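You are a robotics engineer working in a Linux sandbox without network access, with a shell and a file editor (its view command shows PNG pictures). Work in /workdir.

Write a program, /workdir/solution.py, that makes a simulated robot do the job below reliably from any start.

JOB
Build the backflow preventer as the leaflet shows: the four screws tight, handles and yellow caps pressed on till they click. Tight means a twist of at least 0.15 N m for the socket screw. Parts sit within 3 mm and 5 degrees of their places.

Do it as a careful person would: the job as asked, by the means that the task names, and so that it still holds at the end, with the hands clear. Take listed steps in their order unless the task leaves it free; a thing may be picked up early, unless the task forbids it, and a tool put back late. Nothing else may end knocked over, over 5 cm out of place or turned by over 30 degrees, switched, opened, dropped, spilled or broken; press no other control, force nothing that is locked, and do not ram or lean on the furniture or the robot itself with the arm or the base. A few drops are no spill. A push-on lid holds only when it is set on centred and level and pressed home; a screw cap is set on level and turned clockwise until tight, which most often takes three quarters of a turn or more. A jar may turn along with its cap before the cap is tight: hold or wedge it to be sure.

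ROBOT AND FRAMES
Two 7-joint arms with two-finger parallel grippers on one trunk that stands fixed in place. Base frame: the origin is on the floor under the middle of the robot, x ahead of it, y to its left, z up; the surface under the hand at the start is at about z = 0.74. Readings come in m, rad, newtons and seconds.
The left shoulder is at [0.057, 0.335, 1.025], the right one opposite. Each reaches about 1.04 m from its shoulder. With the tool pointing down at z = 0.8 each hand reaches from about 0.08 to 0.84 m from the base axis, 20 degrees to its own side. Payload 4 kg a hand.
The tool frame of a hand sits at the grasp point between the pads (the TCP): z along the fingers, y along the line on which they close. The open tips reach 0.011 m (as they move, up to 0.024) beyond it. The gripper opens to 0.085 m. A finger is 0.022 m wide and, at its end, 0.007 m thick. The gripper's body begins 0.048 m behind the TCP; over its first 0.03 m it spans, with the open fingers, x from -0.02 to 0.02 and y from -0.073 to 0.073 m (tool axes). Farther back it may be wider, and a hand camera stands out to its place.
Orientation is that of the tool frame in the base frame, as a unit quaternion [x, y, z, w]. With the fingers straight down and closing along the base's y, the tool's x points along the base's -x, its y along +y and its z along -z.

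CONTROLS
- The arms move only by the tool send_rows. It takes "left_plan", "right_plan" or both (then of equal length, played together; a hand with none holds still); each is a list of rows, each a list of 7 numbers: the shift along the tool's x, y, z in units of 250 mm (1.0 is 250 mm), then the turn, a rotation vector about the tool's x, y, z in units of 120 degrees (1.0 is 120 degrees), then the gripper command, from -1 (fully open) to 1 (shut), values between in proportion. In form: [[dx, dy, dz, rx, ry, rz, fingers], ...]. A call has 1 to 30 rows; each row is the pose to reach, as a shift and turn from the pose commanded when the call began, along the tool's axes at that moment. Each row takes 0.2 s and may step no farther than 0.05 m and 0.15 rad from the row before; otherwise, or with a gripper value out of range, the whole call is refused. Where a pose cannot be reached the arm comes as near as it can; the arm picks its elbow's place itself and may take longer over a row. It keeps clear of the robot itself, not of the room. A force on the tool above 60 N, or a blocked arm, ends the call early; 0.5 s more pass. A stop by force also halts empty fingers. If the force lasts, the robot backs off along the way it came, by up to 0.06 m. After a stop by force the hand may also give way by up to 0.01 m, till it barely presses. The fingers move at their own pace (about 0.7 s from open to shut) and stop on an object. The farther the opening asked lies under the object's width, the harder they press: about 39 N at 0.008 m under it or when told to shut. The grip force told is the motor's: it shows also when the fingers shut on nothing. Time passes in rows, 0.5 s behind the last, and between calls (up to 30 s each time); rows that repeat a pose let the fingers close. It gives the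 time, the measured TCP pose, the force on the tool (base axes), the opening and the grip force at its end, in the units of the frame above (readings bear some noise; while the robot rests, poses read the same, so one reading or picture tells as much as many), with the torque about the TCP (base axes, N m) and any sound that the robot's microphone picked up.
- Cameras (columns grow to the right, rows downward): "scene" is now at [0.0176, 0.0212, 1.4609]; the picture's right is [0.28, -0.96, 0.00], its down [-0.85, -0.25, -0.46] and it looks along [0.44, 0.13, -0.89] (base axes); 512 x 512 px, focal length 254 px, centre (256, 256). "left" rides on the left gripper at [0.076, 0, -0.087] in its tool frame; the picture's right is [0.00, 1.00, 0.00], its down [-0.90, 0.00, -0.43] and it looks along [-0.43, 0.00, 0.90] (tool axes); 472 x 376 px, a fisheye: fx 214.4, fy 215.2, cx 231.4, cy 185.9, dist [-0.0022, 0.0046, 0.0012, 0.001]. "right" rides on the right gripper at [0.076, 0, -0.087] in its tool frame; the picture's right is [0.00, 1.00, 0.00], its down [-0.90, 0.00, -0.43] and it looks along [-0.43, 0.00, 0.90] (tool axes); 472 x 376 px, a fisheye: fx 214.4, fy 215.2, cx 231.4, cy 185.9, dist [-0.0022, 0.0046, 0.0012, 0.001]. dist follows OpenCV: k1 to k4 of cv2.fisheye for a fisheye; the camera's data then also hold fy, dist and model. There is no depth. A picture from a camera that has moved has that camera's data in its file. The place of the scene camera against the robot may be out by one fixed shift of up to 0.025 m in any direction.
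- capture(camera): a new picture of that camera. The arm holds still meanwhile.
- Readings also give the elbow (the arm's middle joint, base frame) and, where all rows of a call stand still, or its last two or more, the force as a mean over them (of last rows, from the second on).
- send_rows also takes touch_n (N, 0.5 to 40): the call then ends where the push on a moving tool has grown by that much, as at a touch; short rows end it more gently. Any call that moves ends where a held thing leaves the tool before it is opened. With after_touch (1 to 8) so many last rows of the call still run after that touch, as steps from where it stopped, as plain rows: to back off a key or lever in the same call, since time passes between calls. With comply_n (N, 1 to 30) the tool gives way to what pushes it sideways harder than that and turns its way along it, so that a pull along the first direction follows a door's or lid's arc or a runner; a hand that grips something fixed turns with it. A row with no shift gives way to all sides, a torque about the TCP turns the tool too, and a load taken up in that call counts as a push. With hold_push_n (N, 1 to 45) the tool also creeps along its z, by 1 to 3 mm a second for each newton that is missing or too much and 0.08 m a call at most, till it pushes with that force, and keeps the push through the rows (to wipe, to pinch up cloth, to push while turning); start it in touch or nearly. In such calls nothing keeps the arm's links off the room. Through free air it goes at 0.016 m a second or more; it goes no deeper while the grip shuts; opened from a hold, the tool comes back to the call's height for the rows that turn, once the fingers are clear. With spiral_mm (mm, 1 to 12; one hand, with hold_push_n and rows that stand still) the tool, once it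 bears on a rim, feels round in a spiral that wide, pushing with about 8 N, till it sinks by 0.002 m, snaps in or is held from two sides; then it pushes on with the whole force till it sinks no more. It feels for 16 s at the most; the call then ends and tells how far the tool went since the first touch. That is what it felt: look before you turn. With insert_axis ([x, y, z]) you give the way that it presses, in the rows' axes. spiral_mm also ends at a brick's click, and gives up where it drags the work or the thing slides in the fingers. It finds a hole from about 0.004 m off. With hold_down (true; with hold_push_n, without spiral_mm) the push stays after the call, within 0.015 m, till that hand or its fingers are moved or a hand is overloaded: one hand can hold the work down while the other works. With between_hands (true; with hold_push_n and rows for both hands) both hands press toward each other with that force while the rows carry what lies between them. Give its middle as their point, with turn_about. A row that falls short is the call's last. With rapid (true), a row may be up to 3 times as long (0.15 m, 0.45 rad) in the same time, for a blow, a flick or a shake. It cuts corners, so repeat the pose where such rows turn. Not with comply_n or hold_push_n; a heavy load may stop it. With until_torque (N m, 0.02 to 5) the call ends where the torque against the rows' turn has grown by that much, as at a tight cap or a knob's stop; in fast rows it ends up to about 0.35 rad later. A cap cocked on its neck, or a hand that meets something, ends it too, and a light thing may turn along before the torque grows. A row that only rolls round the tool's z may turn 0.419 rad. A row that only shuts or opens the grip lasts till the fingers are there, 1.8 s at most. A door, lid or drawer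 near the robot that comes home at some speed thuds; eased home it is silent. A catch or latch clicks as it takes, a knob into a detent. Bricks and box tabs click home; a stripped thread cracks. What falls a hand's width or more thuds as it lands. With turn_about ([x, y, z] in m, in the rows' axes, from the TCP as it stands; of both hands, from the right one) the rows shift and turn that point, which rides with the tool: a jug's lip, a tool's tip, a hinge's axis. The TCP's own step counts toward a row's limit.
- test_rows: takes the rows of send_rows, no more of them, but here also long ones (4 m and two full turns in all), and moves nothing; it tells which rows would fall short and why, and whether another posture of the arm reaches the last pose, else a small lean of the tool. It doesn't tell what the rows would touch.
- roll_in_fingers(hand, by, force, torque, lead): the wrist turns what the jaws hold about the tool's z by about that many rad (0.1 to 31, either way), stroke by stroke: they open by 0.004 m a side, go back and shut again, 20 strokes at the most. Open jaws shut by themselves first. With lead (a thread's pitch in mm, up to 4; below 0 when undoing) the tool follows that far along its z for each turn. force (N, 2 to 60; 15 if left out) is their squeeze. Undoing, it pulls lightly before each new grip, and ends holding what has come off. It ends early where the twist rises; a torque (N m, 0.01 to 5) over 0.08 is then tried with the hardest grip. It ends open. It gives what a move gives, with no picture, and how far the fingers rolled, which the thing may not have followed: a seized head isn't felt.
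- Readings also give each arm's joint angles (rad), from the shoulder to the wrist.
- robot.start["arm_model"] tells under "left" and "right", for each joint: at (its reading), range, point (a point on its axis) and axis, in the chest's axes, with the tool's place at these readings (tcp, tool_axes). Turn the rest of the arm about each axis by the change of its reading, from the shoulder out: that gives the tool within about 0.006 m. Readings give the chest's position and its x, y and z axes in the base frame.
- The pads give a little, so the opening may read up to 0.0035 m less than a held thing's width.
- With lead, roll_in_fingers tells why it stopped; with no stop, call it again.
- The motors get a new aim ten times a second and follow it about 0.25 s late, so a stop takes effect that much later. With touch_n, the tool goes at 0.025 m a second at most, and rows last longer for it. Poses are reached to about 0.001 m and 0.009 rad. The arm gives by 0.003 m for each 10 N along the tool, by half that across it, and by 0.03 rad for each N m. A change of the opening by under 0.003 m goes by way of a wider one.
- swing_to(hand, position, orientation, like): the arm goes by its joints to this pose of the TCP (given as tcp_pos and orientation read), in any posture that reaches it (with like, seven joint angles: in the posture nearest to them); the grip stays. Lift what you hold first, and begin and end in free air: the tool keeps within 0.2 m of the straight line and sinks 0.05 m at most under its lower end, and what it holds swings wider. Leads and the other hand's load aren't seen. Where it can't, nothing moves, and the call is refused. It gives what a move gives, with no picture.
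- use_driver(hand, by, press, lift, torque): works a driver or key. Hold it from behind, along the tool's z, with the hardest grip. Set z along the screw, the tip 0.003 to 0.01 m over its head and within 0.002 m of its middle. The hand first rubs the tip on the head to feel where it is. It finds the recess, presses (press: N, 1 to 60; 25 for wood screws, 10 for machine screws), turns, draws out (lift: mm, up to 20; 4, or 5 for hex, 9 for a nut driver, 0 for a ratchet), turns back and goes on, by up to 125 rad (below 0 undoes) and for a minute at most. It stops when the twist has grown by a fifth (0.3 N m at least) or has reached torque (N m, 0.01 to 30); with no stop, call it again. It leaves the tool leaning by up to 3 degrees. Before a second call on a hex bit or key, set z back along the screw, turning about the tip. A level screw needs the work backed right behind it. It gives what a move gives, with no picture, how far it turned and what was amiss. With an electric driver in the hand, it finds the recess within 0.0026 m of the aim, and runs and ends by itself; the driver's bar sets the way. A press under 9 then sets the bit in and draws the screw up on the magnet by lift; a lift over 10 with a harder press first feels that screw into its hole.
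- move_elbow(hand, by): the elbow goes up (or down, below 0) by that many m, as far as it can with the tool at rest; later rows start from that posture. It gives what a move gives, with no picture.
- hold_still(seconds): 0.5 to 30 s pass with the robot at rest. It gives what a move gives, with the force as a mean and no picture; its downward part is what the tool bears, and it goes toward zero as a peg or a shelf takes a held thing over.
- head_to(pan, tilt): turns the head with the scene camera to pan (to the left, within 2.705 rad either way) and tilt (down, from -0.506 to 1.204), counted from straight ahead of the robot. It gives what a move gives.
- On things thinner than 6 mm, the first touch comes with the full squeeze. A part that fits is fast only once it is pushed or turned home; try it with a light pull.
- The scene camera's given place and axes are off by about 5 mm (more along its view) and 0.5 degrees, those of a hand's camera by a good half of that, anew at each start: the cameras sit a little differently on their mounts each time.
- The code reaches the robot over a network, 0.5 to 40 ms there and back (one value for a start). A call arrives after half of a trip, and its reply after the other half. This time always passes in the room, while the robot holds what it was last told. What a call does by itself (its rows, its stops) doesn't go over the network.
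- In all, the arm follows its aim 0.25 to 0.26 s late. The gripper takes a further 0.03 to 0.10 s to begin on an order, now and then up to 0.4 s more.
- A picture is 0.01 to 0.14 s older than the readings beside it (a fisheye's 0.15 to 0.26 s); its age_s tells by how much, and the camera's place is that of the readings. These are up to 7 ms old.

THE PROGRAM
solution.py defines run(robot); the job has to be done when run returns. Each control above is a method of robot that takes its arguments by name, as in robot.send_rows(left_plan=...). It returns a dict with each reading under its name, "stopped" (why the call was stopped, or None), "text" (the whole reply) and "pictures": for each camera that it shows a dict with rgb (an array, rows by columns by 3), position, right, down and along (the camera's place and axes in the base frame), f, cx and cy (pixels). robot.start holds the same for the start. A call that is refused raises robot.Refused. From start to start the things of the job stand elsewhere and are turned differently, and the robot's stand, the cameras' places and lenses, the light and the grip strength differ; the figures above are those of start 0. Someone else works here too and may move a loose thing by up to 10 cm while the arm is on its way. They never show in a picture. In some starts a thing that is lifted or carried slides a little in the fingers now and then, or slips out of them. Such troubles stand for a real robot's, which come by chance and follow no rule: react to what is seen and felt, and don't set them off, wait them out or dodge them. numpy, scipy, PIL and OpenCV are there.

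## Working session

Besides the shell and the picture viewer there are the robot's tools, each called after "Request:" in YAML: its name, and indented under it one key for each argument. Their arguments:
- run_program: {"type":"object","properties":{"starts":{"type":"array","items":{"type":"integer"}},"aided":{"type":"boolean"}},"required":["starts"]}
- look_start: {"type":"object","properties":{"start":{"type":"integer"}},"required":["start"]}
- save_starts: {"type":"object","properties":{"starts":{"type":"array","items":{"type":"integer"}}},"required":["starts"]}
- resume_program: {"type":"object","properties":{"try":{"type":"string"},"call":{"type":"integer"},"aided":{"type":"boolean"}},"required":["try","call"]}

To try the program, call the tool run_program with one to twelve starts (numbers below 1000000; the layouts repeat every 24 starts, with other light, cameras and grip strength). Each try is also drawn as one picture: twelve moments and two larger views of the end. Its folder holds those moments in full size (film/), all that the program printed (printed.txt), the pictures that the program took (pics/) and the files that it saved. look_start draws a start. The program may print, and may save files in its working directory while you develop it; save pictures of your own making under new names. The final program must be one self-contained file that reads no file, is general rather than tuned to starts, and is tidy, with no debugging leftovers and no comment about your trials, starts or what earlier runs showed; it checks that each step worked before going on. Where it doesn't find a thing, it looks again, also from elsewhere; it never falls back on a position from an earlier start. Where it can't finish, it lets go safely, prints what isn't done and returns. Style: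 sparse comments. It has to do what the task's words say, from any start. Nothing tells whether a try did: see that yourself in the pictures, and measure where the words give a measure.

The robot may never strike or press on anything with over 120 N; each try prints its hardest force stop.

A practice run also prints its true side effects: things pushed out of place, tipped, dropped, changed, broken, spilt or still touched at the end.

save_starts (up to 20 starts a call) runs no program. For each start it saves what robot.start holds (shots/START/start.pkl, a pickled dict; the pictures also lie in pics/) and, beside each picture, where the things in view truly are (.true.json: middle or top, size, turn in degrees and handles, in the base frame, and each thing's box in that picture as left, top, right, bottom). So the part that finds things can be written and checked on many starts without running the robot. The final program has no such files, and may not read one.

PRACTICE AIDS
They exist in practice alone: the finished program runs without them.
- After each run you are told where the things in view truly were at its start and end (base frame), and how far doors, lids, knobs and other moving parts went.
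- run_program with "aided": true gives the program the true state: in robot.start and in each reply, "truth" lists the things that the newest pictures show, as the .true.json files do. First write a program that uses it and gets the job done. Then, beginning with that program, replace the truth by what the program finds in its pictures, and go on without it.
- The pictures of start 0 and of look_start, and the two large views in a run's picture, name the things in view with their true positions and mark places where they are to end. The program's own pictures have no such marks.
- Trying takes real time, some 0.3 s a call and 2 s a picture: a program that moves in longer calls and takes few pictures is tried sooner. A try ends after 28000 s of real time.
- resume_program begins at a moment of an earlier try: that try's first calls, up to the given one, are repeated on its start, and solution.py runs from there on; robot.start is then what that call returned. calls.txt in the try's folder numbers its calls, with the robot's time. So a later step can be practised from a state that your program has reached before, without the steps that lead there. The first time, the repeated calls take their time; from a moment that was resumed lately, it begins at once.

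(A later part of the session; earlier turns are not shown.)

```bash
cd /workdir && cat src/f_planning.py
```

```text
# ---------------------------------------------------------------- planning

LOOK_BACK = 50.0


class Surroundings:
    """What to keep clear of near a place: the table, known things, clutter, and the unseen room above clutter."""

    def __init__(self, table, clouds, centre, failures):
        self.failures = [pose for pose in failures if np.linalg.norm(pose[:3, 3] - centre) < 80]
        clouds = [cloud[np.linalg.norm(cloud[:, :2] - centre[:2], axis=1) < 220] for cloud in clouds]
        self.table, self.cloud = table, np.vstack(clouds).T.astype(np.float32, order="C")
        self.group = np.repeat(range(len(clouds)), [len(cloud) for cloud in clouds])

    def clearances(self, shape, pose, limit=7.0):
        back = inverse(pose).astype(np.float32)
        local = back[:3, :3] @ self.cloud + back[:3, 3:]
        near = np.flatnonzero(shape.may_be_near(local, limit))
        gaps = shape.signed_distance(local[:, near].T)
        return [gaps[self.group[near] == group].min(initial=limit) for group in range(3)]

    def cost(self, shape, poses):
        worst = 0
        for pose in poses:
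            known, clutter, unseen = self.clearances(shape, pose)
            if known < 0.5 or shape.lowest(pose) < self.table + 0.6:
                return math.inf
            worst = max(worst, (7 - known) ** 2 / 8 + 2 / known - 2 / 7 + min((7 - clutter) ** 2 / 12, 15)
                        + min((7 - unseen) / 4, 3))
        return worst + 6 * sum(distance(poses[0], failure) < 12 and angle_between(poses[0], failure) < 0.5
                               for failure in self.failures)


@dataclass
class Option:
    cost: float = math.inf
    arm: Arm = None
    grasp: np.ndarray = None
    width: float = 0.0
    margin: float = 0.0
    leave: np.ndarray = None
    release: np.ndarray = None


def cheapest(options):
    return min(options, key=lambda option: option.cost, default=Option())


def lean_cost(pose):
    if pose[2, 2] > -0.35 or abs(pose[2, 1]) > 0.52:
        return math.inf
    return 5 * max(lean(pose) - 0.75, 0) + 6 * abs(pose[2, 1])


def setting_cost(kind, grip, stance):
    """The least cost of holding a part in this stance on a bare table."""
    poses = [stance @ turn @ grip.pose for turn in kind.turns]
    return min((lean_cost(pose) for pose in poses if hand_shape(grip.width).lowest(pose) > 0.6), default=math.inf)


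@lru_cache(maxsize=None)
def righting_grips(kind, fall):
    """The best grips for standing up a part from one of its stances."""
    costs = {grip: grip.cost + sum(setting_cost(kind, grip, kind.stances[k][0]) for k in (0, fall))
             for grip in kind.side_grips}
    return [grip for grip in sorted(costs, key=costs.get)[:12] if costs[grip] < math.inf]


def posture_cost(arm, poses):
    reach = min(map(arm.spare_reach, poses))
    turn = min(map(arm.spare_turn, poses)) if reach > 0 else 0
    if turn < 0.55:
        return math.inf
    twist = abs(wrapped(heading(poses[0]) - arm.azimuth(poses[0][:3, 3]) - PI))
    return 4 * max(1.1 - turn, 0) + max(20 - reach, 0) / 10 + 0.3 * twist + lean_cost(poses[0])


def best_of_each(arms, kind, pose, grips, way_from, rate):
    """For each arm and grip, the best option over all turns of the hand about the part at pose."""
    best = defaultdict(Option)
    for grip, turn in product(grips, kind.turns):
        grasp = pose @ turn @ grip.pose
        if lean_cost(grasp) == math.inf or hand_shape(grip.width).lowest(grasp) < TABLE:
            continue
        way = way_from(grasp)
        costs = {arm: posture_cost(arm, way[:2]) for arm in arms}
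        if any(cost < best[arm, grip].cost for arm, cost in costs.items()):
            option = rate(way, grip.width)
            for arm, cost in costs.items():
                best[arm, grip] = cheapest([best[arm, grip], replace(option, cost=option.cost + cost, arm=arm)])
    return best


def way_out(grasp):
    """A grasp, the pose from which the hand looks at it, and others that it passes on leaving."""
    back = [grasp @ at(z=-step) for step in (0, LOOK_BACK, 12, 28)]
    return back + [shifted(back[1], height * UP) for height in (30, 60)]


def grasps(arms, part, built, surroundings, grips, margins=(14,)):
    large = [(shape, pose) for shape, pose in built if shape in (BODY, COVER)]

    def leaving(way):
        return min(0.3 * surroundings.cost(part.kind.shape, [pose @ inverse(way[0]) @ part.pose for pose in way[1:]]), 20)

    def rate(way, width):
        cost, margin = min((surroundings.cost(hand_shape(width + m), way) + (14 - m) / 3, m) for m in margins)
        if cost == math.inf:
            return Option()
        unseen, carrying = 8 * hidden(part.spots, apply(way[1], CAMERA), large), leaving(way)
        if carrying > 1:
            upward = [shifted(way[0], height * UP) for height in (0, 60, 12, 28, 90)]
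            if leaving(upward) < carrying - 0.5:
                way, carrying = upward, leaving(upward)
        cost = max(cost, surroundings.cost(hand_shape(width), way if cost or carrying else way[:1]))
        return Option(cost + unseen + carrying, None, way[0], width, margin, way[1])

    return best_of_each(arms, part.kind, part.pose, grips, way_out, rate)


def way_down(kind, release):
    return [shifted(release, lift * UP) for lift in (0, kind.hover + 8, 70)]


def releases(arms, kind, place, surroundings, grips):
    return best_of_each(arms, kind, place, grips, lambda pose: way_down(kind, pose),
                        lambda way, width: Option(surroundings.cost(hand_shape(width + 7), way), grasp=way[0]))


def combine(picks, puts, current, care=1.0):
    return cheapest(replace(pick, release=puts[arm, grip].grasp,
                            cost=pick.cost + puts[arm, grip].cost + care * grip.cost + (arm is not current))
                    for (arm, grip), pick in picks.items())


def best_grips(picks, count, extra=lambda grip: 0):
    costs = defaultdict(lambda: math.inf)
    for (_, grip), pick in picks.items():
        if pick.cost < math.inf:
            costs[grip] = min(costs[grip], pick.cost + grip.cost + extra(grip))
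    return [grip for grip in sorted(costs, key=costs.get)[:count] if costs[grip] < math.inf]


def best_view(arms, part, turn, built, surroundings, current):
    """A pose from which the hand's camera sees the part closely, turned so far from the easiest way."""
    options = []
    for arm, tilt, back in product(arms, (0.35, 0.15, 0, -0.3, -0.6), (45, 80, 140)):
        pose = tool(part.top, arm.azimuth(part.top) + PI + turn, tilt) @ at(z=-back)
        cost = posture_cost(arm, [pose]) + back / 25 + 6 * (0.35 - tilt) + 8 * (arm is not current)
        if cost < cheapest(options).cost:
            cost += surroundings.cost(hand_shape(OPEN), [shifted(pose, lift * UP) for lift in (-10, 0, 40)])
            options.append(Option(cost + 5 * hidden(part.spots, apply(pose, CAMERA), built), arm, pose))
    return cheapest(options)


def best_drag(arms, part, surroundings):
    """How to draw a part out of a corner with a fingertip's lower edge on its top, far enough back not to tip it."""
    shape, radius = part.kind.shape, part.kind.shape.prisms[0, 2]
    bore = max([r for _, _, r, z in shape.holes if z and r > 5], default=-1)
    ways = []
    for angle in np.arange(24) * PI / 12:
        shift = 33 * np.array([math.cos(angle), math.sin(angle), 0])
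        if all(surroundings.clearances(shape, shifted(part.pose, s * shift))[0] > 0.5 for s in (0.2, 0.4, 0.7)):
            ways.append(((30 - min(surroundings.clearances(shape, shifted(part.pose, shift), 30))) / 6, shift))
    costs, shifts = zip(*sorted(ways, key=lambda way: way[0])[:8]) if ways else ((), np.zeros((0, 3)))
    offsets, trials = np.linspace(-0.7, 0.7, 5) * radius, []
    for side, yaw, x, y in product((0, -1, 1), np.arange(24) * PI / 12, offsets, offsets):
        edge = apply(at(yaw=yaw), [(x, y + along, 0) for along in np.linspace(-1, 1, 15) * (3 if side else 6.5)])
        edge = edge[(bore + 1 < np.linalg.norm(edge, axis=1)) & (np.linalg.norm(edge, axis=1) < radius - 1)]
        if len(edge) >= 5:
            behind = -edge @ np.transpose(shifts) / 33
            footing = (behind + np.sqrt(radius ** 2 + behind ** 2 - (edge ** 2).sum(1)[:, None])).max(0)
            risks = costs + 2 * np.maximum(0.75 * (part.top[2] - surroundings.table) - footing, 0)
            trials += [(risks[k] + 3 * tilt + abs(side), tilt, side, at(*part.top, yaw) @ at(x, y), shifts[k])
                       for k in np.argsort(risks)[:2] for tilt in (0.5, 0.8, 0.97, 1.12)]
    best = Option()
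    for risk, tilt, side, spot, shift in sorted(trials, key=lambda trial: trial[0]):
        if risk > best.cost:
            break
        gap = 64 * abs(side)
        press = spot @ tool((0, side * (gap / 2 + 3.5), 0), 0, -tilt) @ at(11, 0, -fingertip(gap))
        way = [shifted(press, s * shift) for s in (0, 0.3, 0.6, 1)]
        cost = risk + surroundings.cost(hand_shape(gap), way + way_out(press)[1:])
        if cost < best.cost:
            best = cheapest([best] + [Option(cost + posture_cost(arm, way + way_out(press)[1:2]), arm, press, gap,
                                             release=way[-1]) for arm in arms])
    return best
```

```bash
cd /workdir && sed -n 1,400p src/g_job.py
```

```text
# ---------------------------------------------------------------- the bench

CRUISE = 150.0


class Bench:
    """What is known of the things on the bench, and what to do next with them."""

    def __init__(self, arms, body, leaflet):
        self.arms, self.body, self.table = arms, body, body @ at(z=-FLANGE_HEIGHT)
        self.area = self.table @ at(-90, -70)
        self.leaflet = plane(leaflet @ spin(y=LEAFLET_LEAN - PI / 2) @ at(165, 0), 165, 300, 7).reshape(-1, 3)
        self.loose, self.fitted, self.before, self.failures = [], [], [], []
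        self.clutter = self.unseen = np.zeros((0, 3))

    def built(self):
        return [(BODY, self.body)] + [part.placed for part in self.fitted]

    def stock(self, kind):
        return [part for part in self.loose if part.kind is kind]

    def open_places(self, kind):
        places = [self.body @ at(x, y, kind.home) for x, y in kind.places]
        return [place for place in places
                if not any(part.kind is kind and distance(part.pose, place) < 12 for part in self.fitted)]

    def needed(self, kind):
        return len(self.open_places(kind)) if kind.places else 1

    def lacks(self, kind):
        return len(self.stock(kind)) < self.needed(kind)

    def known(self, without=None):
        return np.vstack([apply(self.body, BODY_POINTS)]
                         + [part.points for part in self.loose + self.fitted if part is not without])

    def surroundings(self, centre, without=None):
        clouds = np.vstack([self.known(without), self.leaflet]), self.clutter, self.unseen
        return Surroundings(self.table[2, 3], clouds, centre[:3, 3], self.failures)

    def take_stock(self, views, kinds):
        """Finds the standing parts of these kinds; where too few show, those known before are kept."""
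        views = [view.without(self.built()) for view in views]
        found = find_standing(views, [kind for kind in kinds if self.needed(kind)], self.area)
        parts, self.loose = distinct([p for p in self.loose if p.kind not in kinds] + found + self.loose), []
        for part in parts:
            if self.lacks(part.kind):
                self.loose.append(part)
                log('   found', part.kind.name, '%.2f' % getattr(part, 'score', 0), part.pose[:3, 3], '%.0f' % np.degrees(heading(part.pose)))  #D

    def map_clutter(self, views):
        views = [view.without([part.placed for part in self.loose]) for view in views]
        self.before = views[:8]
        self.clutter = find_clutter([view.without(self.built()) for view in views], self.area)
        feet = self.clutter[self.clutter[:, 2] < self.table[2, 3] + 10][::3]
        feet = feet[KDTree(self.known()[:, :2]).query(feet[:, :2])[0] > 12]
        self.unseen = np.vstack([feet + height * UP for height in (26, 51, 76)])

    def add_found(self, part):
        """Takes note of a part that was looked for, if it was found. It may happen to sit in its place."""
        if part:
            footprint = KDTree(part.points[:, :2])
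            self.clutter, self.unseen = (cloud[footprint.query(cloud[:, :2])[0] > 6]
                                         for cloud in (self.clutter, self.unseen))
            place = next(filter(part.sits_at, self.open_places(part.kind)), None)
            if place is None or part.kind.clicks:
                self.loose.append(part)
            else:
                self.fitted.append(Part(part.kind, place))

    def ledges(self):
        """The heights above the flange at which a fallen part may lie on the body."""
        return (-12, 2, 11) + (34,) * any(part.kind.shape is COVER for part in self.fitted)

    def strays(self, sightings, kind):
        """The sightings, best first, that are not of a part that is known already."""
        sightings = sorted(sightings, key=lambda part: -part.score * part.weight ** 0.15)
        return distinct(sightings, [part for part in self.loose + self.fitted if part.kind is kind])

    def find_lost(self, views, kind):
        """Rough sightings of a lost part, on the body and on the bench. The other parts are found anew."""
        self.take_stock(views, [other for other in (BLOCK, *KINDS.values()) if other is not kind])
        views = [view.without([part.placed for part in self.loose]) for view in views]
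        plausible = partial(plausibility, views, table=self.table[2, 3], built=self.built())
        ledges = [(self.body @ at(-10, 0, z), 55, 190) for z in self.ledges()]
        found = find_lying(views, self.before, kind, ledges, self.built(), 1, 3, plausible)
        views, before = ([view.without(self.built()) for view in some] for some in (views, self.before))
        found += find_lying(views, before, kind, [(self.area, *AREA)], [], 0, 30, plausible)
        return self.strays(found, kind)

    def find_exactly(self, views, rough):
        """The part that close views show about here, if any. It most likely lies flat on the table."""
        kind, built = rough.kind, self.built()
        x, y, _ = apply(inverse(self.body), rough.middle)
        heights = [z - FLANGE_HEIGHT for z in (0, 9, 18, 27)] + [*self.ledges()] * int(abs(x) < 75 and abs(y) < 200)
        reach = 30 + np.abs(kind.shape.hull).max()
        areas = [(self.body @ at(x, y, z), reach, reach) for z in heights]
        plausible = partial(plausibility, views, table=self.table[2, 3], built=built)
        others = built + [part.placed for part in self.loose if distance(part.pose, rough.pose) < 100]
        flat = find_lying(views, [], kind, areas[:1], others, 0, 3, plausible)
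        propped = [replace(part, score=0.8 * part.score)
                   for part in find_lying(views, [], kind, areas, others, 1, 3, plausible)]
        found = self.strays(flat + propped, kind)
        log('   sightings', *['\n      %s %.2f/%.0f %s %.2f' % ('flat' if p in flat else 'prop', p.score, p.weight, p.middle.round(1), p.pose[2, 2]) for p in sorted(flat + propped, key=lambda p: -p.score * p.weight ** 0.15)[:5]])  #D
        if found and found[0].score > 0.25:
            return Part(kind, settled(found[0].pose, kind, self.table[2, 3]), examined=True)
        return None

    def overhead(self, poses, load):
        """The poses, raised till the hand and its load pass over what is near them."""
        cloud = np.vstack([self.known(), self.clutter, self.unseen])
        raised = []
        for pose in poses:
            foot, clear = pose[2, 3] - 25, self.table[2, 3] + CRUISE
            if load:
                shape = load.part.kind.shape
                foot = min(foot, shape.lowest(pose @ load.held))
                if lean(pose) < 0.35:
                    away = np.linalg.norm(cloud[:, :2] - pose[:2, 3], axis=1) - np.abs(shape.hull[:, :2]).max() - 30
                    clear = np.clip(np.max(cloud[:, 2] + 18 - 0.6 * np.maximum(away, 0)), self.table[2, 3] + 45, clear)
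            raised.append(shifted(pose, max(clear - foot, 0) * UP))
        return raised

    def grasps(self, part, *choices, without=None):
        return grasps(self.arms, part, self.built(), self.surroundings(part.pose, without or part), *choices)

    def releases(self, kind, grips):
        return [releases(self.arms, kind, place, self.surroundings(place), grips) for place in self.open_places(kind)]

    def plan(self, kind, current):
        """The next part of this kind, where it goes (None: out of its corner) and how."""
        parts, places = self.stock(kind), self.open_places(kind)
        part = next((part for part in parts if not part.upright or part.pose[2, 3] > self.table[2, 3] + 30), None)
        if part is None:
            puts = self.releases(kind, kind.plain_grips)
            picks = [self.grasps(part, kind.plain_grips) for part in parts]
            options = [[combine(pick, put, current) for put in puts] for pick in picks]
            costs = np.minimum([[option.cost for option in row] for row in options], 30)
            i, j = min(zip(*linear_sum_assignment(costs)), key=lambda pair: costs[pair])
            part = parts[i]
            if costs[i, j] < 10:
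                return part, places[j], options[i][j]
        grips, picks = self.all_ways(part)
        if part.upright:
            puts = self.releases(kind, grips)
            choices = [(place, combine(picks, put, current)) for place, put in zip(places, puts)]
            if cheapest(option for _, option in choices).cost > 12 + kind.rest:
                choices += self.relays(part, grips, picks, puts, current)
        else:
            choices = self.rightings(part, picks, current)
        if cheapest(picks.values()).cost > 10 and part.top[2] < self.table[2, 3] + 31.5:
            drag = best_drag(self.arms, part, self.surroundings(part.pose, part))
            choices.append((None, replace(drag, cost=drag.cost + (18 if part.upright else 35))))
        place, option = min(choices, key=lambda choice: choice[1].cost, default=(None, Option()))
        if option.cost == math.inf:
            self.loose.remove(part)
            raise Failed(f"no hand can take a {kind.name} to its place")
        return part, place, option

    def all_ways(self, part):
        """The grips worth a thought on an awkward part, and their picks."""
        every = part.kind.grips + (part.kind.side_grips if not part.upright else [])
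        picks = self.grasps(part, every, (14, 7))
        good = best_grips(picks, 16)
        return [grip for grip in every if grip.plain or grip in good], picks

    def free_spots(self, part):
        """Spots in front of the body with the most room round them."""
        cloud = np.vstack([self.known(part), self.clutter])
        spots = [self.table @ at(x, y) for x, y in product(range(-260, -80, 15), range(-135, 136, 15))]
        room = KDTree(cloud[:, :2]).query([spot[:2, 3] for spot in spots])[0]
        merit = np.minimum(room, 70) - [0.08 * math.hypot(spot[0, 3] - 450, spot[1, 3]) for spot in spots]
        chosen = []
        for k in np.argsort(-merit):
            if room[k] > 25 and all(distance(spots[k], other) > 45 for other in chosen):
                chosen.append(spots[k])
        return chosen[:3]

    def relays(self, part, grips, picks, puts, current):
        """Free spots on the bench where a hand can leave the part for a better grip."""
        kind, choices = part.kind, []
        for spot, yaw in product(self.free_spots(part), [0] if kind.round else np.arange(6) * PI / 6):
            there = self.grasps(Part(kind, spot @ at(yaw=yaw)), grips, without=part)
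            first = combine(picks, there, current, 0.3)
            second = cheapest(combine(there, put, first.arm) for put in puts)
            choices.append((spot @ at(yaw=yaw), replace(first, cost=first.cost + second.cost + 3)))
        return choices

    def rightings(self, part, picks, current):
        """Free spots where a hand can stand a toppled part up, or else lay it down so that this can be done next."""
        kind, spots = part.kind, self.free_spots(part)
        around = {id(spot): self.surroundings(spot, part) for spot in spots}

        def puts(spot, stance, grips, count=12):
            places = [spot @ at(yaw=k * PI / 6) @ stance for k in range(count)]
            return [(place, releases(self.arms, kind, place, around[id(spot)], grips)) for place in places]

        def standing(grips):
            return [put for spot in spots for put in puts(spot, np.eye(4), grips, 1 if kind.round else 6)]

        def suited(stance, count):
            return best_grips(picks, count, lambda grip: setting_cost(kind, grip, stance))

        choices = [(place, combine(picks, put, current)) for place, put in standing(suited(np.eye(4), 24))]
        for fall, (stance, _) in enumerate(kind.stances):
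            if lean(stance) > 0.1 and cheapest(option for _, option in choices).cost > 18:
                grips = righting_grips(kind, fall)
                later, now = standing(grips), suited(stance, 6)
                for spot in spots:
                    for place, put in puts(spot, stance, now):
                        first = combine(picks, put, current, 0.5)
                        if first.cost < math.inf:
                            there = grasps(self.arms, Part(kind, place), self.built(), around[id(spot)], grips)
                            second = cheapest(combine(there, last, first.arm) for _, last in later)
                            choices.append((place, replace(first, cost=first.cost + min(second.cost, 40) + 2)))
        return choices

    def early_moves(self):
        """Moves to free spots for the parts that the cover would shut in."""
        cover = Part(KINDS["cover"], self.open_places(KINDS["cover"])[0])
        for part in list(self.loose):
            if part.kind.name in ("screw", "handle", "cap") and distance(part.pose, self.table) < 130:
                self.fitted.append(cover)
                later = cheapest(self.grasps(part, part.kind.plain_grips).values()).cost
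                if later > 10:
                    later = cheapest(self.grasps(part, part.kind.grips, (14, 7)).values()).cost
                self.fitted.remove(cover)
                if later > 10:
                    grips, picks = self.all_ways(part)
                    choices = self.relays(part, grips, picks, self.releases(part.kind, grips), None)
                    if choices and cheapest(picks.values()).cost < (later - 4 if later < 20 else 25):
                        yield part, *min(choices, key=lambda choice: choice[1].cost)

    def driving_pose(self, screw, current):
        """The arm that stands straightest over the screw, and its pose at the start of a stroke beside the dome."""
        head = apply(screw.pose, (0, 0, 29))
        dome = min((apply(self.body, (*bore, 0)) - head for bore in BORES), key=np.linalg.norm)
        for tilt in np.arange(0, 0.4, 0.02):
            poses = {}
            for arm in self.arms:
                ahead = arm.azimuth(head) + PI
                roll = wrapped(2 * (ahead - math.atan2(dome[1], dome[0]))) / 2
                poses[arm] = tool(head, ahead, -tilt) @ at(z=-20.5, yaw=roll - STROKE / 2)
            able = [arm for arm in self.arms if arm.spare_reach(shifted(poses[arm], 20 * UP)) > 0]
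            if able:
                arm = current if current in able else max(able, key=lambda a: a.spare_reach(poses[a]))
                return arm, poses[arm]
        raise Failed("a screw is out of reach")

    def key_hold(self, key, screws):
        """The arm and the tool's pose on the key that reach it and all these screws."""
        options = []
        for arm, tilt in product(self.arms, (0, 0.15, 0.3, 0.45, 0.6)):
            hold = tool((0, 0, 108), 0, -tilt) @ at(z=-6)
            facing = at(yaw=PI * (math.cos(heading(key) - arm.azimuth(key[:3, 3])) > 0))
            poses = [key @ facing @ at(z=lift) @ hold for lift in (0, 50)]
            poses += [key_on(arm, screw) @ at(z=lift, yaw=side * KEY_STROKE / 2) @ hold
                      for screw in screws for side in (-1, 0, 1) for lift in (0, 18)]
            options.append(Option(posture_cost(arm, poses) + 4 * tilt, arm, facing @ hold, 16, 18))
        option = cheapest(options)
        if option.cost == math.inf:
            raise Failed("no hand can take the key to the screws")
        return option


def key_on(arm, screw):
    return at(*screw.top, arm.azimuth(screw.top) + PI)


# ---------------------------------------------------------------- the job

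OFFSETS = 0, 40, -40
OFFSETS = 0,  #D
PITCH = 1.25
SEATED = -8.5
STROKE, KEY_STROKE = 1.35, 1.3
SNUG, TIGHT, KEY_TIGHT = 0.1, 0.19, 0.25
NEAR = [(0, 0, 0)] * 2 + around(0.9, 0)[::2] + around(1.6, 0)
FAR = [(side * x, y, 0) for x in (2.6, 3.8, 5, 6.2) for side in (1, -1) for y in (0, 1.3, -1.3)]


class Job:
    def __init__(self, robot):
        self.robot = robot
        self.arms = [Arm(robot, "left"), Arm(robot, "right")]
        self.arm = self.scout = self.guess = self.bench = None

    # -- moving about

    def rise(self):
        arm = self.arm
        height = self.bench.overhead([arm.pose], arm.load)[0][2, 3] if self.bench else 0
        if arm.pose[2, 3] < height - 5:
            arm.level(height, 18)

    def use(self, arm):
        if self.arm not in (arm, None):
            self.rise()
            self.arm.glide(self.arm.rest_pose())
        self.arm = arm

    def feel_along(self, poses, force=5, settle=0):
        """Moves gently; what stops the hand is kept in mind."""
        arm, start = self.arm, self.arm.pose
        for _ in range(3):
            arm.follow(poses, settle, touch_n=force)
            if not arm.stopped or distance(arm.pose, poses[-1]) < 1.2:
                return
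            if np.linalg.norm(arm.force) > 0.6 * force:
                log('   contact', arm.force, arm.torque, apply(inverse(arm.pose), arm.contact()[-1]))  #D
                self.bench.clutter = np.vstack([self.bench.clutter, arm.contact()])
                back = start[:3, 3] - arm.pose[:3, 3]
                arm.move(shifted(arm.pose, back * min(30 / max(np.linalg.norm(back), 1), 1)), 8)
                break
            poses = poses[min(range(len(poses)), key=lambda k: distance(poses[k], arm.pose)):]
        raise Failed("something is in the hand's way")

    def travel(self, arm, goal):
        self.use(arm)
        self.rise()
        way = self.bench.overhead(arm.across(arm.pulled_in(goal), 25 if arm.load else 40), arm.load)
        arm.follow([arm.pulled_in(pose) for pose in way], 0)
        arm.raise_elbow()
        down = [arm.pulled_in(pose) for pose in between(way[-1], goal, 12)]
        if arm.load:
            arm.follow(down)
        else:
            self.feel_along(down, 7, 2)

    # -- looking

    def view_from(self, arm, pose):
        self.use(arm)
        arm.glide(pose)
        return arm.look()

    def sweep(self, offset):
        """Pictures of the whole bench: its front, the body and what lies behind it."""
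        arm = self.scout
        self.use(arm)
        self.rise()
        rows = [y + offset for y in (170, -20, -220)][::arm.sign]
        spots = ([(-210, y, 190, -0.15) for y in rows] + [(-70, y, 190, -0.2) for y in rows[::-1]]
                 + [(-30, side * 110 * arm.sign - 20 + offset, 200, -0.55) for side in (1, -1)])
        arm.aim_fingers(OPEN)
        return [self.view_from(arm, self.guess @ tool(spot[:3], PI, spot[3]) @ frame(-CAMERA)) for spot in spots]

    def circle(self, arm, body):
        """Pictures of the flange from all sides."""
        ahead = arm.azimuth(body[:3, 3]) - heading(body)
        spots = ((180, -0.3, -30, -90, 75), (250, 0, -10, -20, 55), (180, -0.1, -35, 0, 55), (110, 0, -10, 10, 55),
                 (50, 0, -10, -10, 60), (140, -0.2, -25, 90, 75), (180, -0.2, -150, 100, 150))
        return [self.view_from(arm, body @ tool((x, y * arm.sign, z), ahead + math.radians(yaw) * arm.sign, tilt))
                for yaw, tilt, x, y, z in spots]

    def spot_body(self):
        for head in (None, (0.0, 0.9), (0.5, 0.9), (-0.5, 0.9)):
            if head:
                self.robot.head_to(pan=head[0], tilt=head[1])
            score, body = find_body(View(self.robot.capture(camera="scene")["pictures"]["scene"]))
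            log('body', '%.2f' % score, body[:3, 3])  #D
            if score > 0.15:
                return body
        raise Failed("the body was not found")

    def survey(self):
        for arm in self.arms:
            arm.move(shifted(arm.pose, (-60, 0, 40)))
            arm.unfold()
        guess = self.spot_body()
        first, second = sorted(self.arms, key=lambda arm: np.linalg.norm(arm.shoulder - guess[:3, 3]))
        self.scout, self.guess = first, guess
        for offset in OFFSETS:
            views = self.sweep(offset)
            score, body = find_flange(views[3:], guess)
            log('flange', '%.2f' % score, body[:3, 3])  #D
            if score > 0.15:
                break
        else:
            raise Failed("the body's flange was not found")
        close = self.circle(first, body)
        body = calibrate(views[3:] + close, body, first.mount, [10, 10, 5, 0.05])
        others = self.circle(second, body)
        calibrate(others, body, second.mount, [0.5, 0.5, 0.5, 0.005])
        log('calibrated', body[:3, 3], '%.2f' % np.degrees(heading(body)), first.mount * [1, 1, 1, 1e3, 1e3, 1e3], second.mount * [1, 1, 1, 1e3, 1e3, 1e3])  #D
        if abs(body[2, 3] - FLANGE_HEIGHT - TABLE) < 3:
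            body[2, 3] = TABLE + FLANGE_HEIGHT
        self.bench = Bench(self.arms, body, find_leaflet(views[3:], body))
        views += close + others[-1:]
        self.bench.take_stock(views, [BLOCK, *KINDS.values()])
        self.bench.map_clutter(views)

    def examine(self, rough):
        """Looks at a part closely from several sides; returns it as it lies, if it is there."""
        bench, views = self.bench, []
        around = bench.surroundings(rough.pose)
        for turn in (-2.1, -0.7, 0.7, 2.1):
            option = best_view(self.arms, rough, turn, bench.built(), around, self.arm)
```

```bash
cd /workdir && sed -n 400,762p src/g_job.py
```

```text
            option = best_view(self.arms, rough, turn, bench.built(), around, self.arm)
            if option.cost < 25:
                option.arm.aim_fingers(OPEN)
                self.travel(option.arm, option.grasp)
                views.append(option.arm.look())
        found = bench.find_exactly(views, rough) if views else None
        log('EXAMINED', rough.kind.name, len(views), found and (found.middle, found.pose[:3, 2]), truth(self, rough))  #D
        return found

    def search(self, kind):
        """Looks over the bench and the body for parts of this kind that have fallen or been moved."""
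        bench = self.bench
        for offset in OFFSETS:
            if bench.lacks(kind) and kind is BLOCK:
                bench.take_stock(self.sweep(offset), [kind])
            elif bench.lacks(kind):
                for rough in bench.find_lost(self.sweep(offset), kind)[:3]:
                    log('SIGHTING', kind.name, '%.2f' % rough.score, rough.middle, rough.pose[:3, 2])  #D
                    if bench.lacks(kind):
                        bench.add_found(self.examine(rough))
        if bench.lacks(kind):
            raise Lost(f"a {kind.name} was not found")

    def look_closely(self, part):
        """Finds a standing part anew in a picture from close by; returns how it has moved."""
        if part.examined:
            return np.eye(4)
        view, built = self.arm.look(), self.bench.built()
        if hidden(part.spots, view.eye, built) > 0.5:
            log('   close look: hidden')  #D
            return np.eye(4)
        seen = refine([view], part.kind, part.pose, (6, 4, 3, 2, 1.5), built)
        log('   close look', '%.2f' % seen.score, (seen.pose - part.pose)[:2, 3], '%.1f' % np.degrees(heading(seen.pose) - heading(part.pose)))  #D
        if seen.score < 0.25 or distance(seen.pose, part.pose) > 4:
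            self.bench.loose.remove(part)
            raise Failed(f"the {part.kind.name} is not where it was")
        moved, part.pose = seen.pose @ inverse(part.pose), seen.pose
        return moved

    # -- one part

    def approach(self, part, option, gap):
        """Brings the hand before the part; returns the grasp as a close look corrects it."""
        self.use(option.arm)
        option.arm.aim_fingers(gap)
        self.travel(option.arm, option.grasp @ at(z=-LOOK_BACK))
        return self.look_closely(part) @ option.grasp

    def close_on(self, part, option, grasp):
        arm = self.arm
        try:
            self.feel_along(between(arm.pose, grasp, 5))
            arm.align(grasp, (0, 0, 20), 0.8)
            arm.fingers(0)
            if not -4.5 < arm.gap - option.width < 2:
                log('   gap', arm.gap)  #D
                arm.fingers(option.width + option.margin)
                arm.move(grasp @ at(z=-LOOK_BACK), 8)
                raise Failed(f"the fingers missed the {part.kind.name}")
        except Failed:
            self.bench.loose.remove(part)
            self.bench.failures.append(grasp)
            raise

    def pick(self, part, option):
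        arm = option.arm
        grasp = self.approach(part, option, option.width + option.margin)
        self.close_on(part, option, grasp)
        held = inverse(arm.pose) @ part.pose
        held[1, 3] -= apply(held, part.kind.middle)[1]
        arm.load = Load(part, held, option.width)
        self.bench.loose.remove(part)
        if part.kind.rest and abs(part.pose[2, 3] - self.bench.table[2, 3] - part.kind.rest) < 3:
            self.bench.clutter = np.vstack([self.bench.clutter, part.points])
        lifted = shifted(arm.pose, 3 * UP)
        arm.follow([lifted] + between(lifted, grasp @ inverse(option.grasp) @ option.leave, 8), 0)

    def carry(self, place, lift, doubt=False):
        """Takes the held part to lift above place; returns the tool's pose that has it in place."""
        arm, load = self.arm, self.arm.load
        self.travel(arm, shifted(place @ inverse(load.held), lift * UP))
        slid = find_slide(arm.look(), arm.pose, load) if doubt or load.part.kind is KEY else None
        if slid is not None:
            log('SLID')  #D
            load.held = slid
            way = way_down(load.part.kind, place @ inverse(slid))
            cost = self.bench.surroundings(place).cost(hand_shape(load.width + 7), way) + posture_cost(arm, way[:2])
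            if cost == math.inf:
                raise Failed(f"the {load.part.kind.name} has slid in the fingers")
            arm.move(shifted(way[0], lift * UP), 5)
        return place @ inverse(load.held)

    def release(self):
        arm = self.arm
        arm.relax()
        load, arm.load = arm.load, None
        arm.fingers(load.width + 7)
        arm.level(arm.pose[2, 3] + 45, 6, 2)

    def set_down(self, place):
        part = self.arm.load.part
        self.arm.touch_down(shifted(self.carry(place, 20), -8 * UP), 2)
        self.release()
        self.bench.add_found(self.examine(Part(part.kind, place)))

    def insert(self, place):
        kind = self.arm.load.part.kind
        if not any(self.probe(place, self.carry(place, kind.hover + 8, doubt), probes)
                   for doubt, probes in ((False, NEAR), (True, NEAR + FAR))):
            raise Failed(f"the {kind.name} does not go in")
        self.release()

    def probe(self, place, release, probes):
        """Lowers the held part, feeling round for the way wherever it meets a rim; tells whether it got home."""
        arm, load, kind = self.arm, self.arm.load, self.arm.load.part.kind
        tips = apply(inverse(load.held), [(x, 0, fingertip(load.width)) for x in (-11, 11)])
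        overhang = max(0, -tips[:, 2].min())
        arm.heard = ""

        def height():
            return (arm.pose @ load.held)[2, 3] - place[2, 3]

        def push(line, start, end, force):
            lifts = np.linspace(start, end, math.ceil((start - end) / 1.5) + 1)
            arm.follow([shifted(line, lift * UP) for lift in lifts], 1, touch_n=force)
            log('   push %.1f' % height(), ((arm.pose @ load.held) - place)[:2, 3], arm.force, arm.heard)  #D

        def home(line):
            if not kind.clicks:
                push(line, height() - 1, -5, 6)
                return height() < 1 + overhang
            for depth, force in ((-5, 15), (-9, 25)):
                if "snap" not in arm.heard and height() > depth + 2 and (force < 20 or height() < 4):
                    push(line, height() - 1, depth, force)
                    arm.call(self.robot.hold_still, seconds=0.5)
            return "snap" in arm.heard

        arm.move(shifted(release, (kind.entry + 2) * UP), 5, touch_n=5, settle=0)
        barrier = max(kind.entry, height() - 2.5)
        for aside in apply(at(yaw=heading(release)), probes):
            line = shifted(release, aside)
            push(line, barrier + 1.5, barrier - 2.4, 4)
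            if height() < barrier - 1.2 or "snap" in arm.heard:
                if home(line):
                    return True
                barrier = height()
            elif height() > barrier + 0.7:
                barrier = height()
        arm.relax()
        arm.level(arm.pose[2, 3] + kind.hover + 8 - height(), 4)
        return False

    def drag(self, part, option):
        arm = option.arm
        press = self.approach(part, option, option.width)
        self.bench.loose.remove(part)
        self.bench.failures.append(press)
        self.feel_along(between(arm.pose, shifted(press, 3 * UP), 5))
        arm.touch_down(shifted(press, -4 * UP), 1)
        shift = (option.release - option.grasp)[:3, 3]
        down = shifted(press, (arm.pose[2, 3] - press[2, 3] - 1.3) * UP)
        arm.follow([down] + between(down, shifted(down, shift), 3), 0)
        arm.level(arm.pose[2, 3] + 6)
        arm.move(arm.pose @ at(z=-LOOK_BACK), 10)
        self.bench.add_found(self.examine(Part(part.kind, shifted(part.pose, 0.7 * shift))))

    def confirm(self, part):
        """Checks by sight that a part which went home by feel has stayed there."""
        view, built = self.arm.look(), self.bench.built()
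        rise = fit([view], part.kind.shape, lambda n: part.pose @ at(*n), [0.3, 0.3, 4], (5, 3, 2, 1.5), built)[2]
        points, tangents = view.outline(part.kind.shape, part.pose, built)
        match = view.agreement(*view.trace(part.pose @ at(z=rise), points, tangents)).mean() if len(points) else 0
        log('   inspect', part.kind.name, '%.2f %.1f' % (match, rise))  #D
        if match < 0.2 or rise > 3:
            seen = self.examine(part)
            if seen and not seen.sits_at(part.pose, 2):
                self.bench.add_found(seen)
                raise Failed(f"the {part.kind.name} is not in its place")

    def advance(self, part, place, option):
        """Takes a part to a place on the body or the bench; with no place, out of its corner."""
        kind = part.kind
        log('PLAN', kind.name, option.arm.side, 'cost %.1f' % option.cost, 'tilt %.2f' % lean(option.grasp), 'w %.0f+%.0f' % (option.width, option.margin), (inverse(self.bench.body) @ part.pose)[:3, 3], '->', place if place is None else (inverse(self.bench.body) @ place)[:3, 3], 'tilt %.2f' % lean(option.release))  #D
        if place is None:
            return self.drag(part, option)
        self.pick(part, option)
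        turn = heading(inverse(place) @ option.release @ self.arm.load.held)
        place = place @ at(yaw=turn if kind.round else PI * round(turn / PI))
        if place[2, 3] < self.bench.table[2, 3] + 30:
            return self.set_down(place)
        self.insert(place)
        part.pose = place
        if not kind.clicks:
            self.confirm(part)
        self.bench.fitted.append(part)

    def let_go(self):
        """Puts back what the hand still holds, and lifts the hand clear."""
        arm = self.arm
        for _ in range(2):
            with suppress(Failed):
                arm.relax()
                if arm.load and arm.load.part.kind is KEY:
                    self.insert(arm.load.part.pose)
                elif arm.load:
                    self.set_down(arm.load.part.pose)
        if arm.load:
            arm.touch_down(shifted(arm.pose, -200 * UP), 5)
            self.release()
        self.rise()

    def persist(self, step, *arguments, tries=3):
        for left in reversed(range(tries)):
            try:
                return step(*arguments)
            except Failed as trouble:
                log('TROUBLE', trouble)  #D
                self.let_go()
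                if not left or isinstance(trouble, Lost):
                    raise

    def fit_next(self, kind):
        """Fits one part, after as many searches and moves on the bench as that takes."""
        bench = self.bench
        count = bench.needed(kind)
        for _ in range(6):
            self.search(kind)
            if bench.needed(kind) == count:
                self.advance(*bench.plan(kind, self.arm))
            if bench.needed(kind) < count:
                return
        raise Failed(f"a {kind.name} could not be fitted")

    # -- screws

    def take_head(self, screw):
        arm, start = self.bench.driving_pose(screw, self.arm)
        log('HEAD', arm.side, 'tilt %.2f' % lean(start), start[:3, 3])  #D
        self.use(arm)
        arm.aim_fingers(19)
        self.travel(arm, shifted(start, 20 * UP))
        self.feel_along(between(arm.pose, start, 5))
        return start

    def twist(self, start, torque):
        """One stroke of the fingers; tells whether the screw resisted with this torque."""
        arm = self.arm
        arm.align(start, (0, 0, 20), 0.8)
        arm.fingers(0)
        gripped = arm.gap > 9
        if gripped:
            arm.roll(STROKE, until_torque=torque)
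        resisted = bool(arm.stopped)
        log('   twist', torque, resisted, arm.torque[2], arm.reply[arm.side + '_grip_force'])  #D
        arm.fingers(19)
        if not gripped:
            raise Failed("the fingers missed a screw's head")
        arm.move(start, settle=0)
        return resisted

    def run_down(self, screw):
        start, lead = self.take_head(screw), PITCH * STROKE / (2 * PI)
        seated = self.bench.body[2, 3] + SEATED
        while screw.pose[2, 3] > seated + lead:
            self.arm.align(start, (0, 0, 20), 0.8)
            self.arm.ratchet(3, STROKE, lead)
            screw.pose, start = shifted(screw.pose, -3 * lead * UP), shifted(start, -3 * lead * UP)
        if not any(self.twist(start, SNUG) for _ in range(15)):
            raise Failed("a screw does not come down")
        screw.pose[2, 3] = seated
        log('   snug', true_screw(self, screw))  #D

    def tighten_by_hand(self, screw):
        start = self.take_head(screw)
        tight = any(self.twist(start, TIGHT) for _ in range(3))
        log('   by hand', tight, true_screw(self, screw))  #D
        return tight

    def take_key(self, screws):
        self.search(BLOCK)
        block = self.bench.stock(BLOCK)[0]
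        key = block.pose @ KEY_PLACE
        option = self.bench.key_hold(key, screws)
        arm, hold = option.arm, option.grasp
        log('KEY', arm.side, 'cost %.1f' % option.cost, 'tilt %.2f' % lean(hold))  #D
        self.approach(block, replace(option, grasp=key @ hold), option.width + option.margin)
        key = block.pose @ KEY_PLACE
        x, y, yaw = fit([arm.look()], KEY_BAR, lambda n: key @ at(n[0], n[1], 0, n[2]) @ BAR_ON_KEY, [3, 3, 0.05],
                        (5, 4, 3, 2, 1.5))
        log('   bar', np.array([x, y, np.degrees(yaw)]), key[:3, 3])  #D
        key = key @ at(x, y, 0, yaw)
        self.close_on(block, option, key @ hold)
        key = key @ at(yaw=heading(hold))
        held = inverse(arm.pose) @ key
        held[1, 3] -= (held @ BAR_ON_KEY)[1, 3]
        arm.load = Load(Part(KEY, key), held, option.width)
        arm.move(shifted(arm.pose, 48 * UP), 4)

    def turn_key(self, screw):
        """Sets the key on the head and turns it under a light push, till it has dropped in and the screw resists."""
        arm, load = self.arm, self.arm.load
        start = key_on(arm, screw) @ at(yaw=KEY_STROKE / 2)
        line = self.carry(start, 16)

        def tip():
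            return (arm.pose @ load.held)[:3, 3]

        probes, aside = iter(apply(at(yaw=heading(line)), NEAR + FAR)), np.zeros(3)
        for _ in range(30):
            arm.move(shifted(line, aside + 6 * UP), 10, settle=0)
            arm.follow([shifted(line, aside + lift * UP) for lift in np.arange(4.5, -7, -1.5)], 1, touch_n=4)
            met = tip()[2] - start[2, 3]
            arm.move(shifted(arm.pose, -1.5 * UP), settle=0)
            arm.follow([turned(arm.pose, tip(), -turn * UP) for turn in np.linspace(0, KEY_STROKE, 15)[1:]], 1,
                       until_torque=KEY_TIGHT)
            tight, end = bool(arm.stopped), tip()[2] - start[2, 3]
            log('   key', '%.1f %.1f' % (met, end), (tip() - start[:3, 3])[:2], arm.force, tight, '%.2f' % wrapped(heading(line) - heading(arm.pose)), arm.torque[2])  #D
            eased = turned(arm.pose, tip(), 0.09 * UP)
            arm.follow([eased, eased, shifted(eased, 4 * UP), shifted(eased, (8 - end) * UP)], 0)
            if tight:
                return log('   key tight', true_screw(self, screw))  #D
                return
            if end > max(met - 1.5, -2.5):
                aside = next(probes, aside)
        raise Failed("a screw did not come tight")

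    def tighten_with_key(self, screws):
        if screws:
            self.take_key(screws)
            while screws:
                self.turn_key(screws[0])
                del screws[0]
            self.insert(self.arm.load.part.pose)

    def tighten(self):
        bench = self.bench
        screws = [min((part for part in bench.fitted if part.kind.shape is SCREW),
                      key=lambda part: distance(part.pose, bench.body @ at(*hole))) for hole in SCREW_HOLES]
        for screw in screws:
            self.persist(self.run_down, screw)
        self.persist(self.tighten_with_key, [screw for screw in screws if not self.persist(self.tighten_by_hand, screw)])

    def build(self):
        self.survey()
        for move in self.bench.early_moves():
            with suppress(Failed):
                self.persist(self.advance, *move, tries=1)
        for kind in KINDS.values():
            while self.bench.needed(kind):
                self.persist(self.fit_next, kind, tries=5)
            if kind.shape is SCREW:
                self.tighten()


def run(robot):
    job = Job(robot)
    try:
        job.build()
    except Failed as trouble:
        left = [kind.name for kind in KINDS.values() if not job.bench or job.bench.needed(kind)]
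        print(f"Not done: {trouble}. Still to fit: {', '.join(left) or 'nothing'}.")
    with suppress(Failed):
        job.use(None)
```

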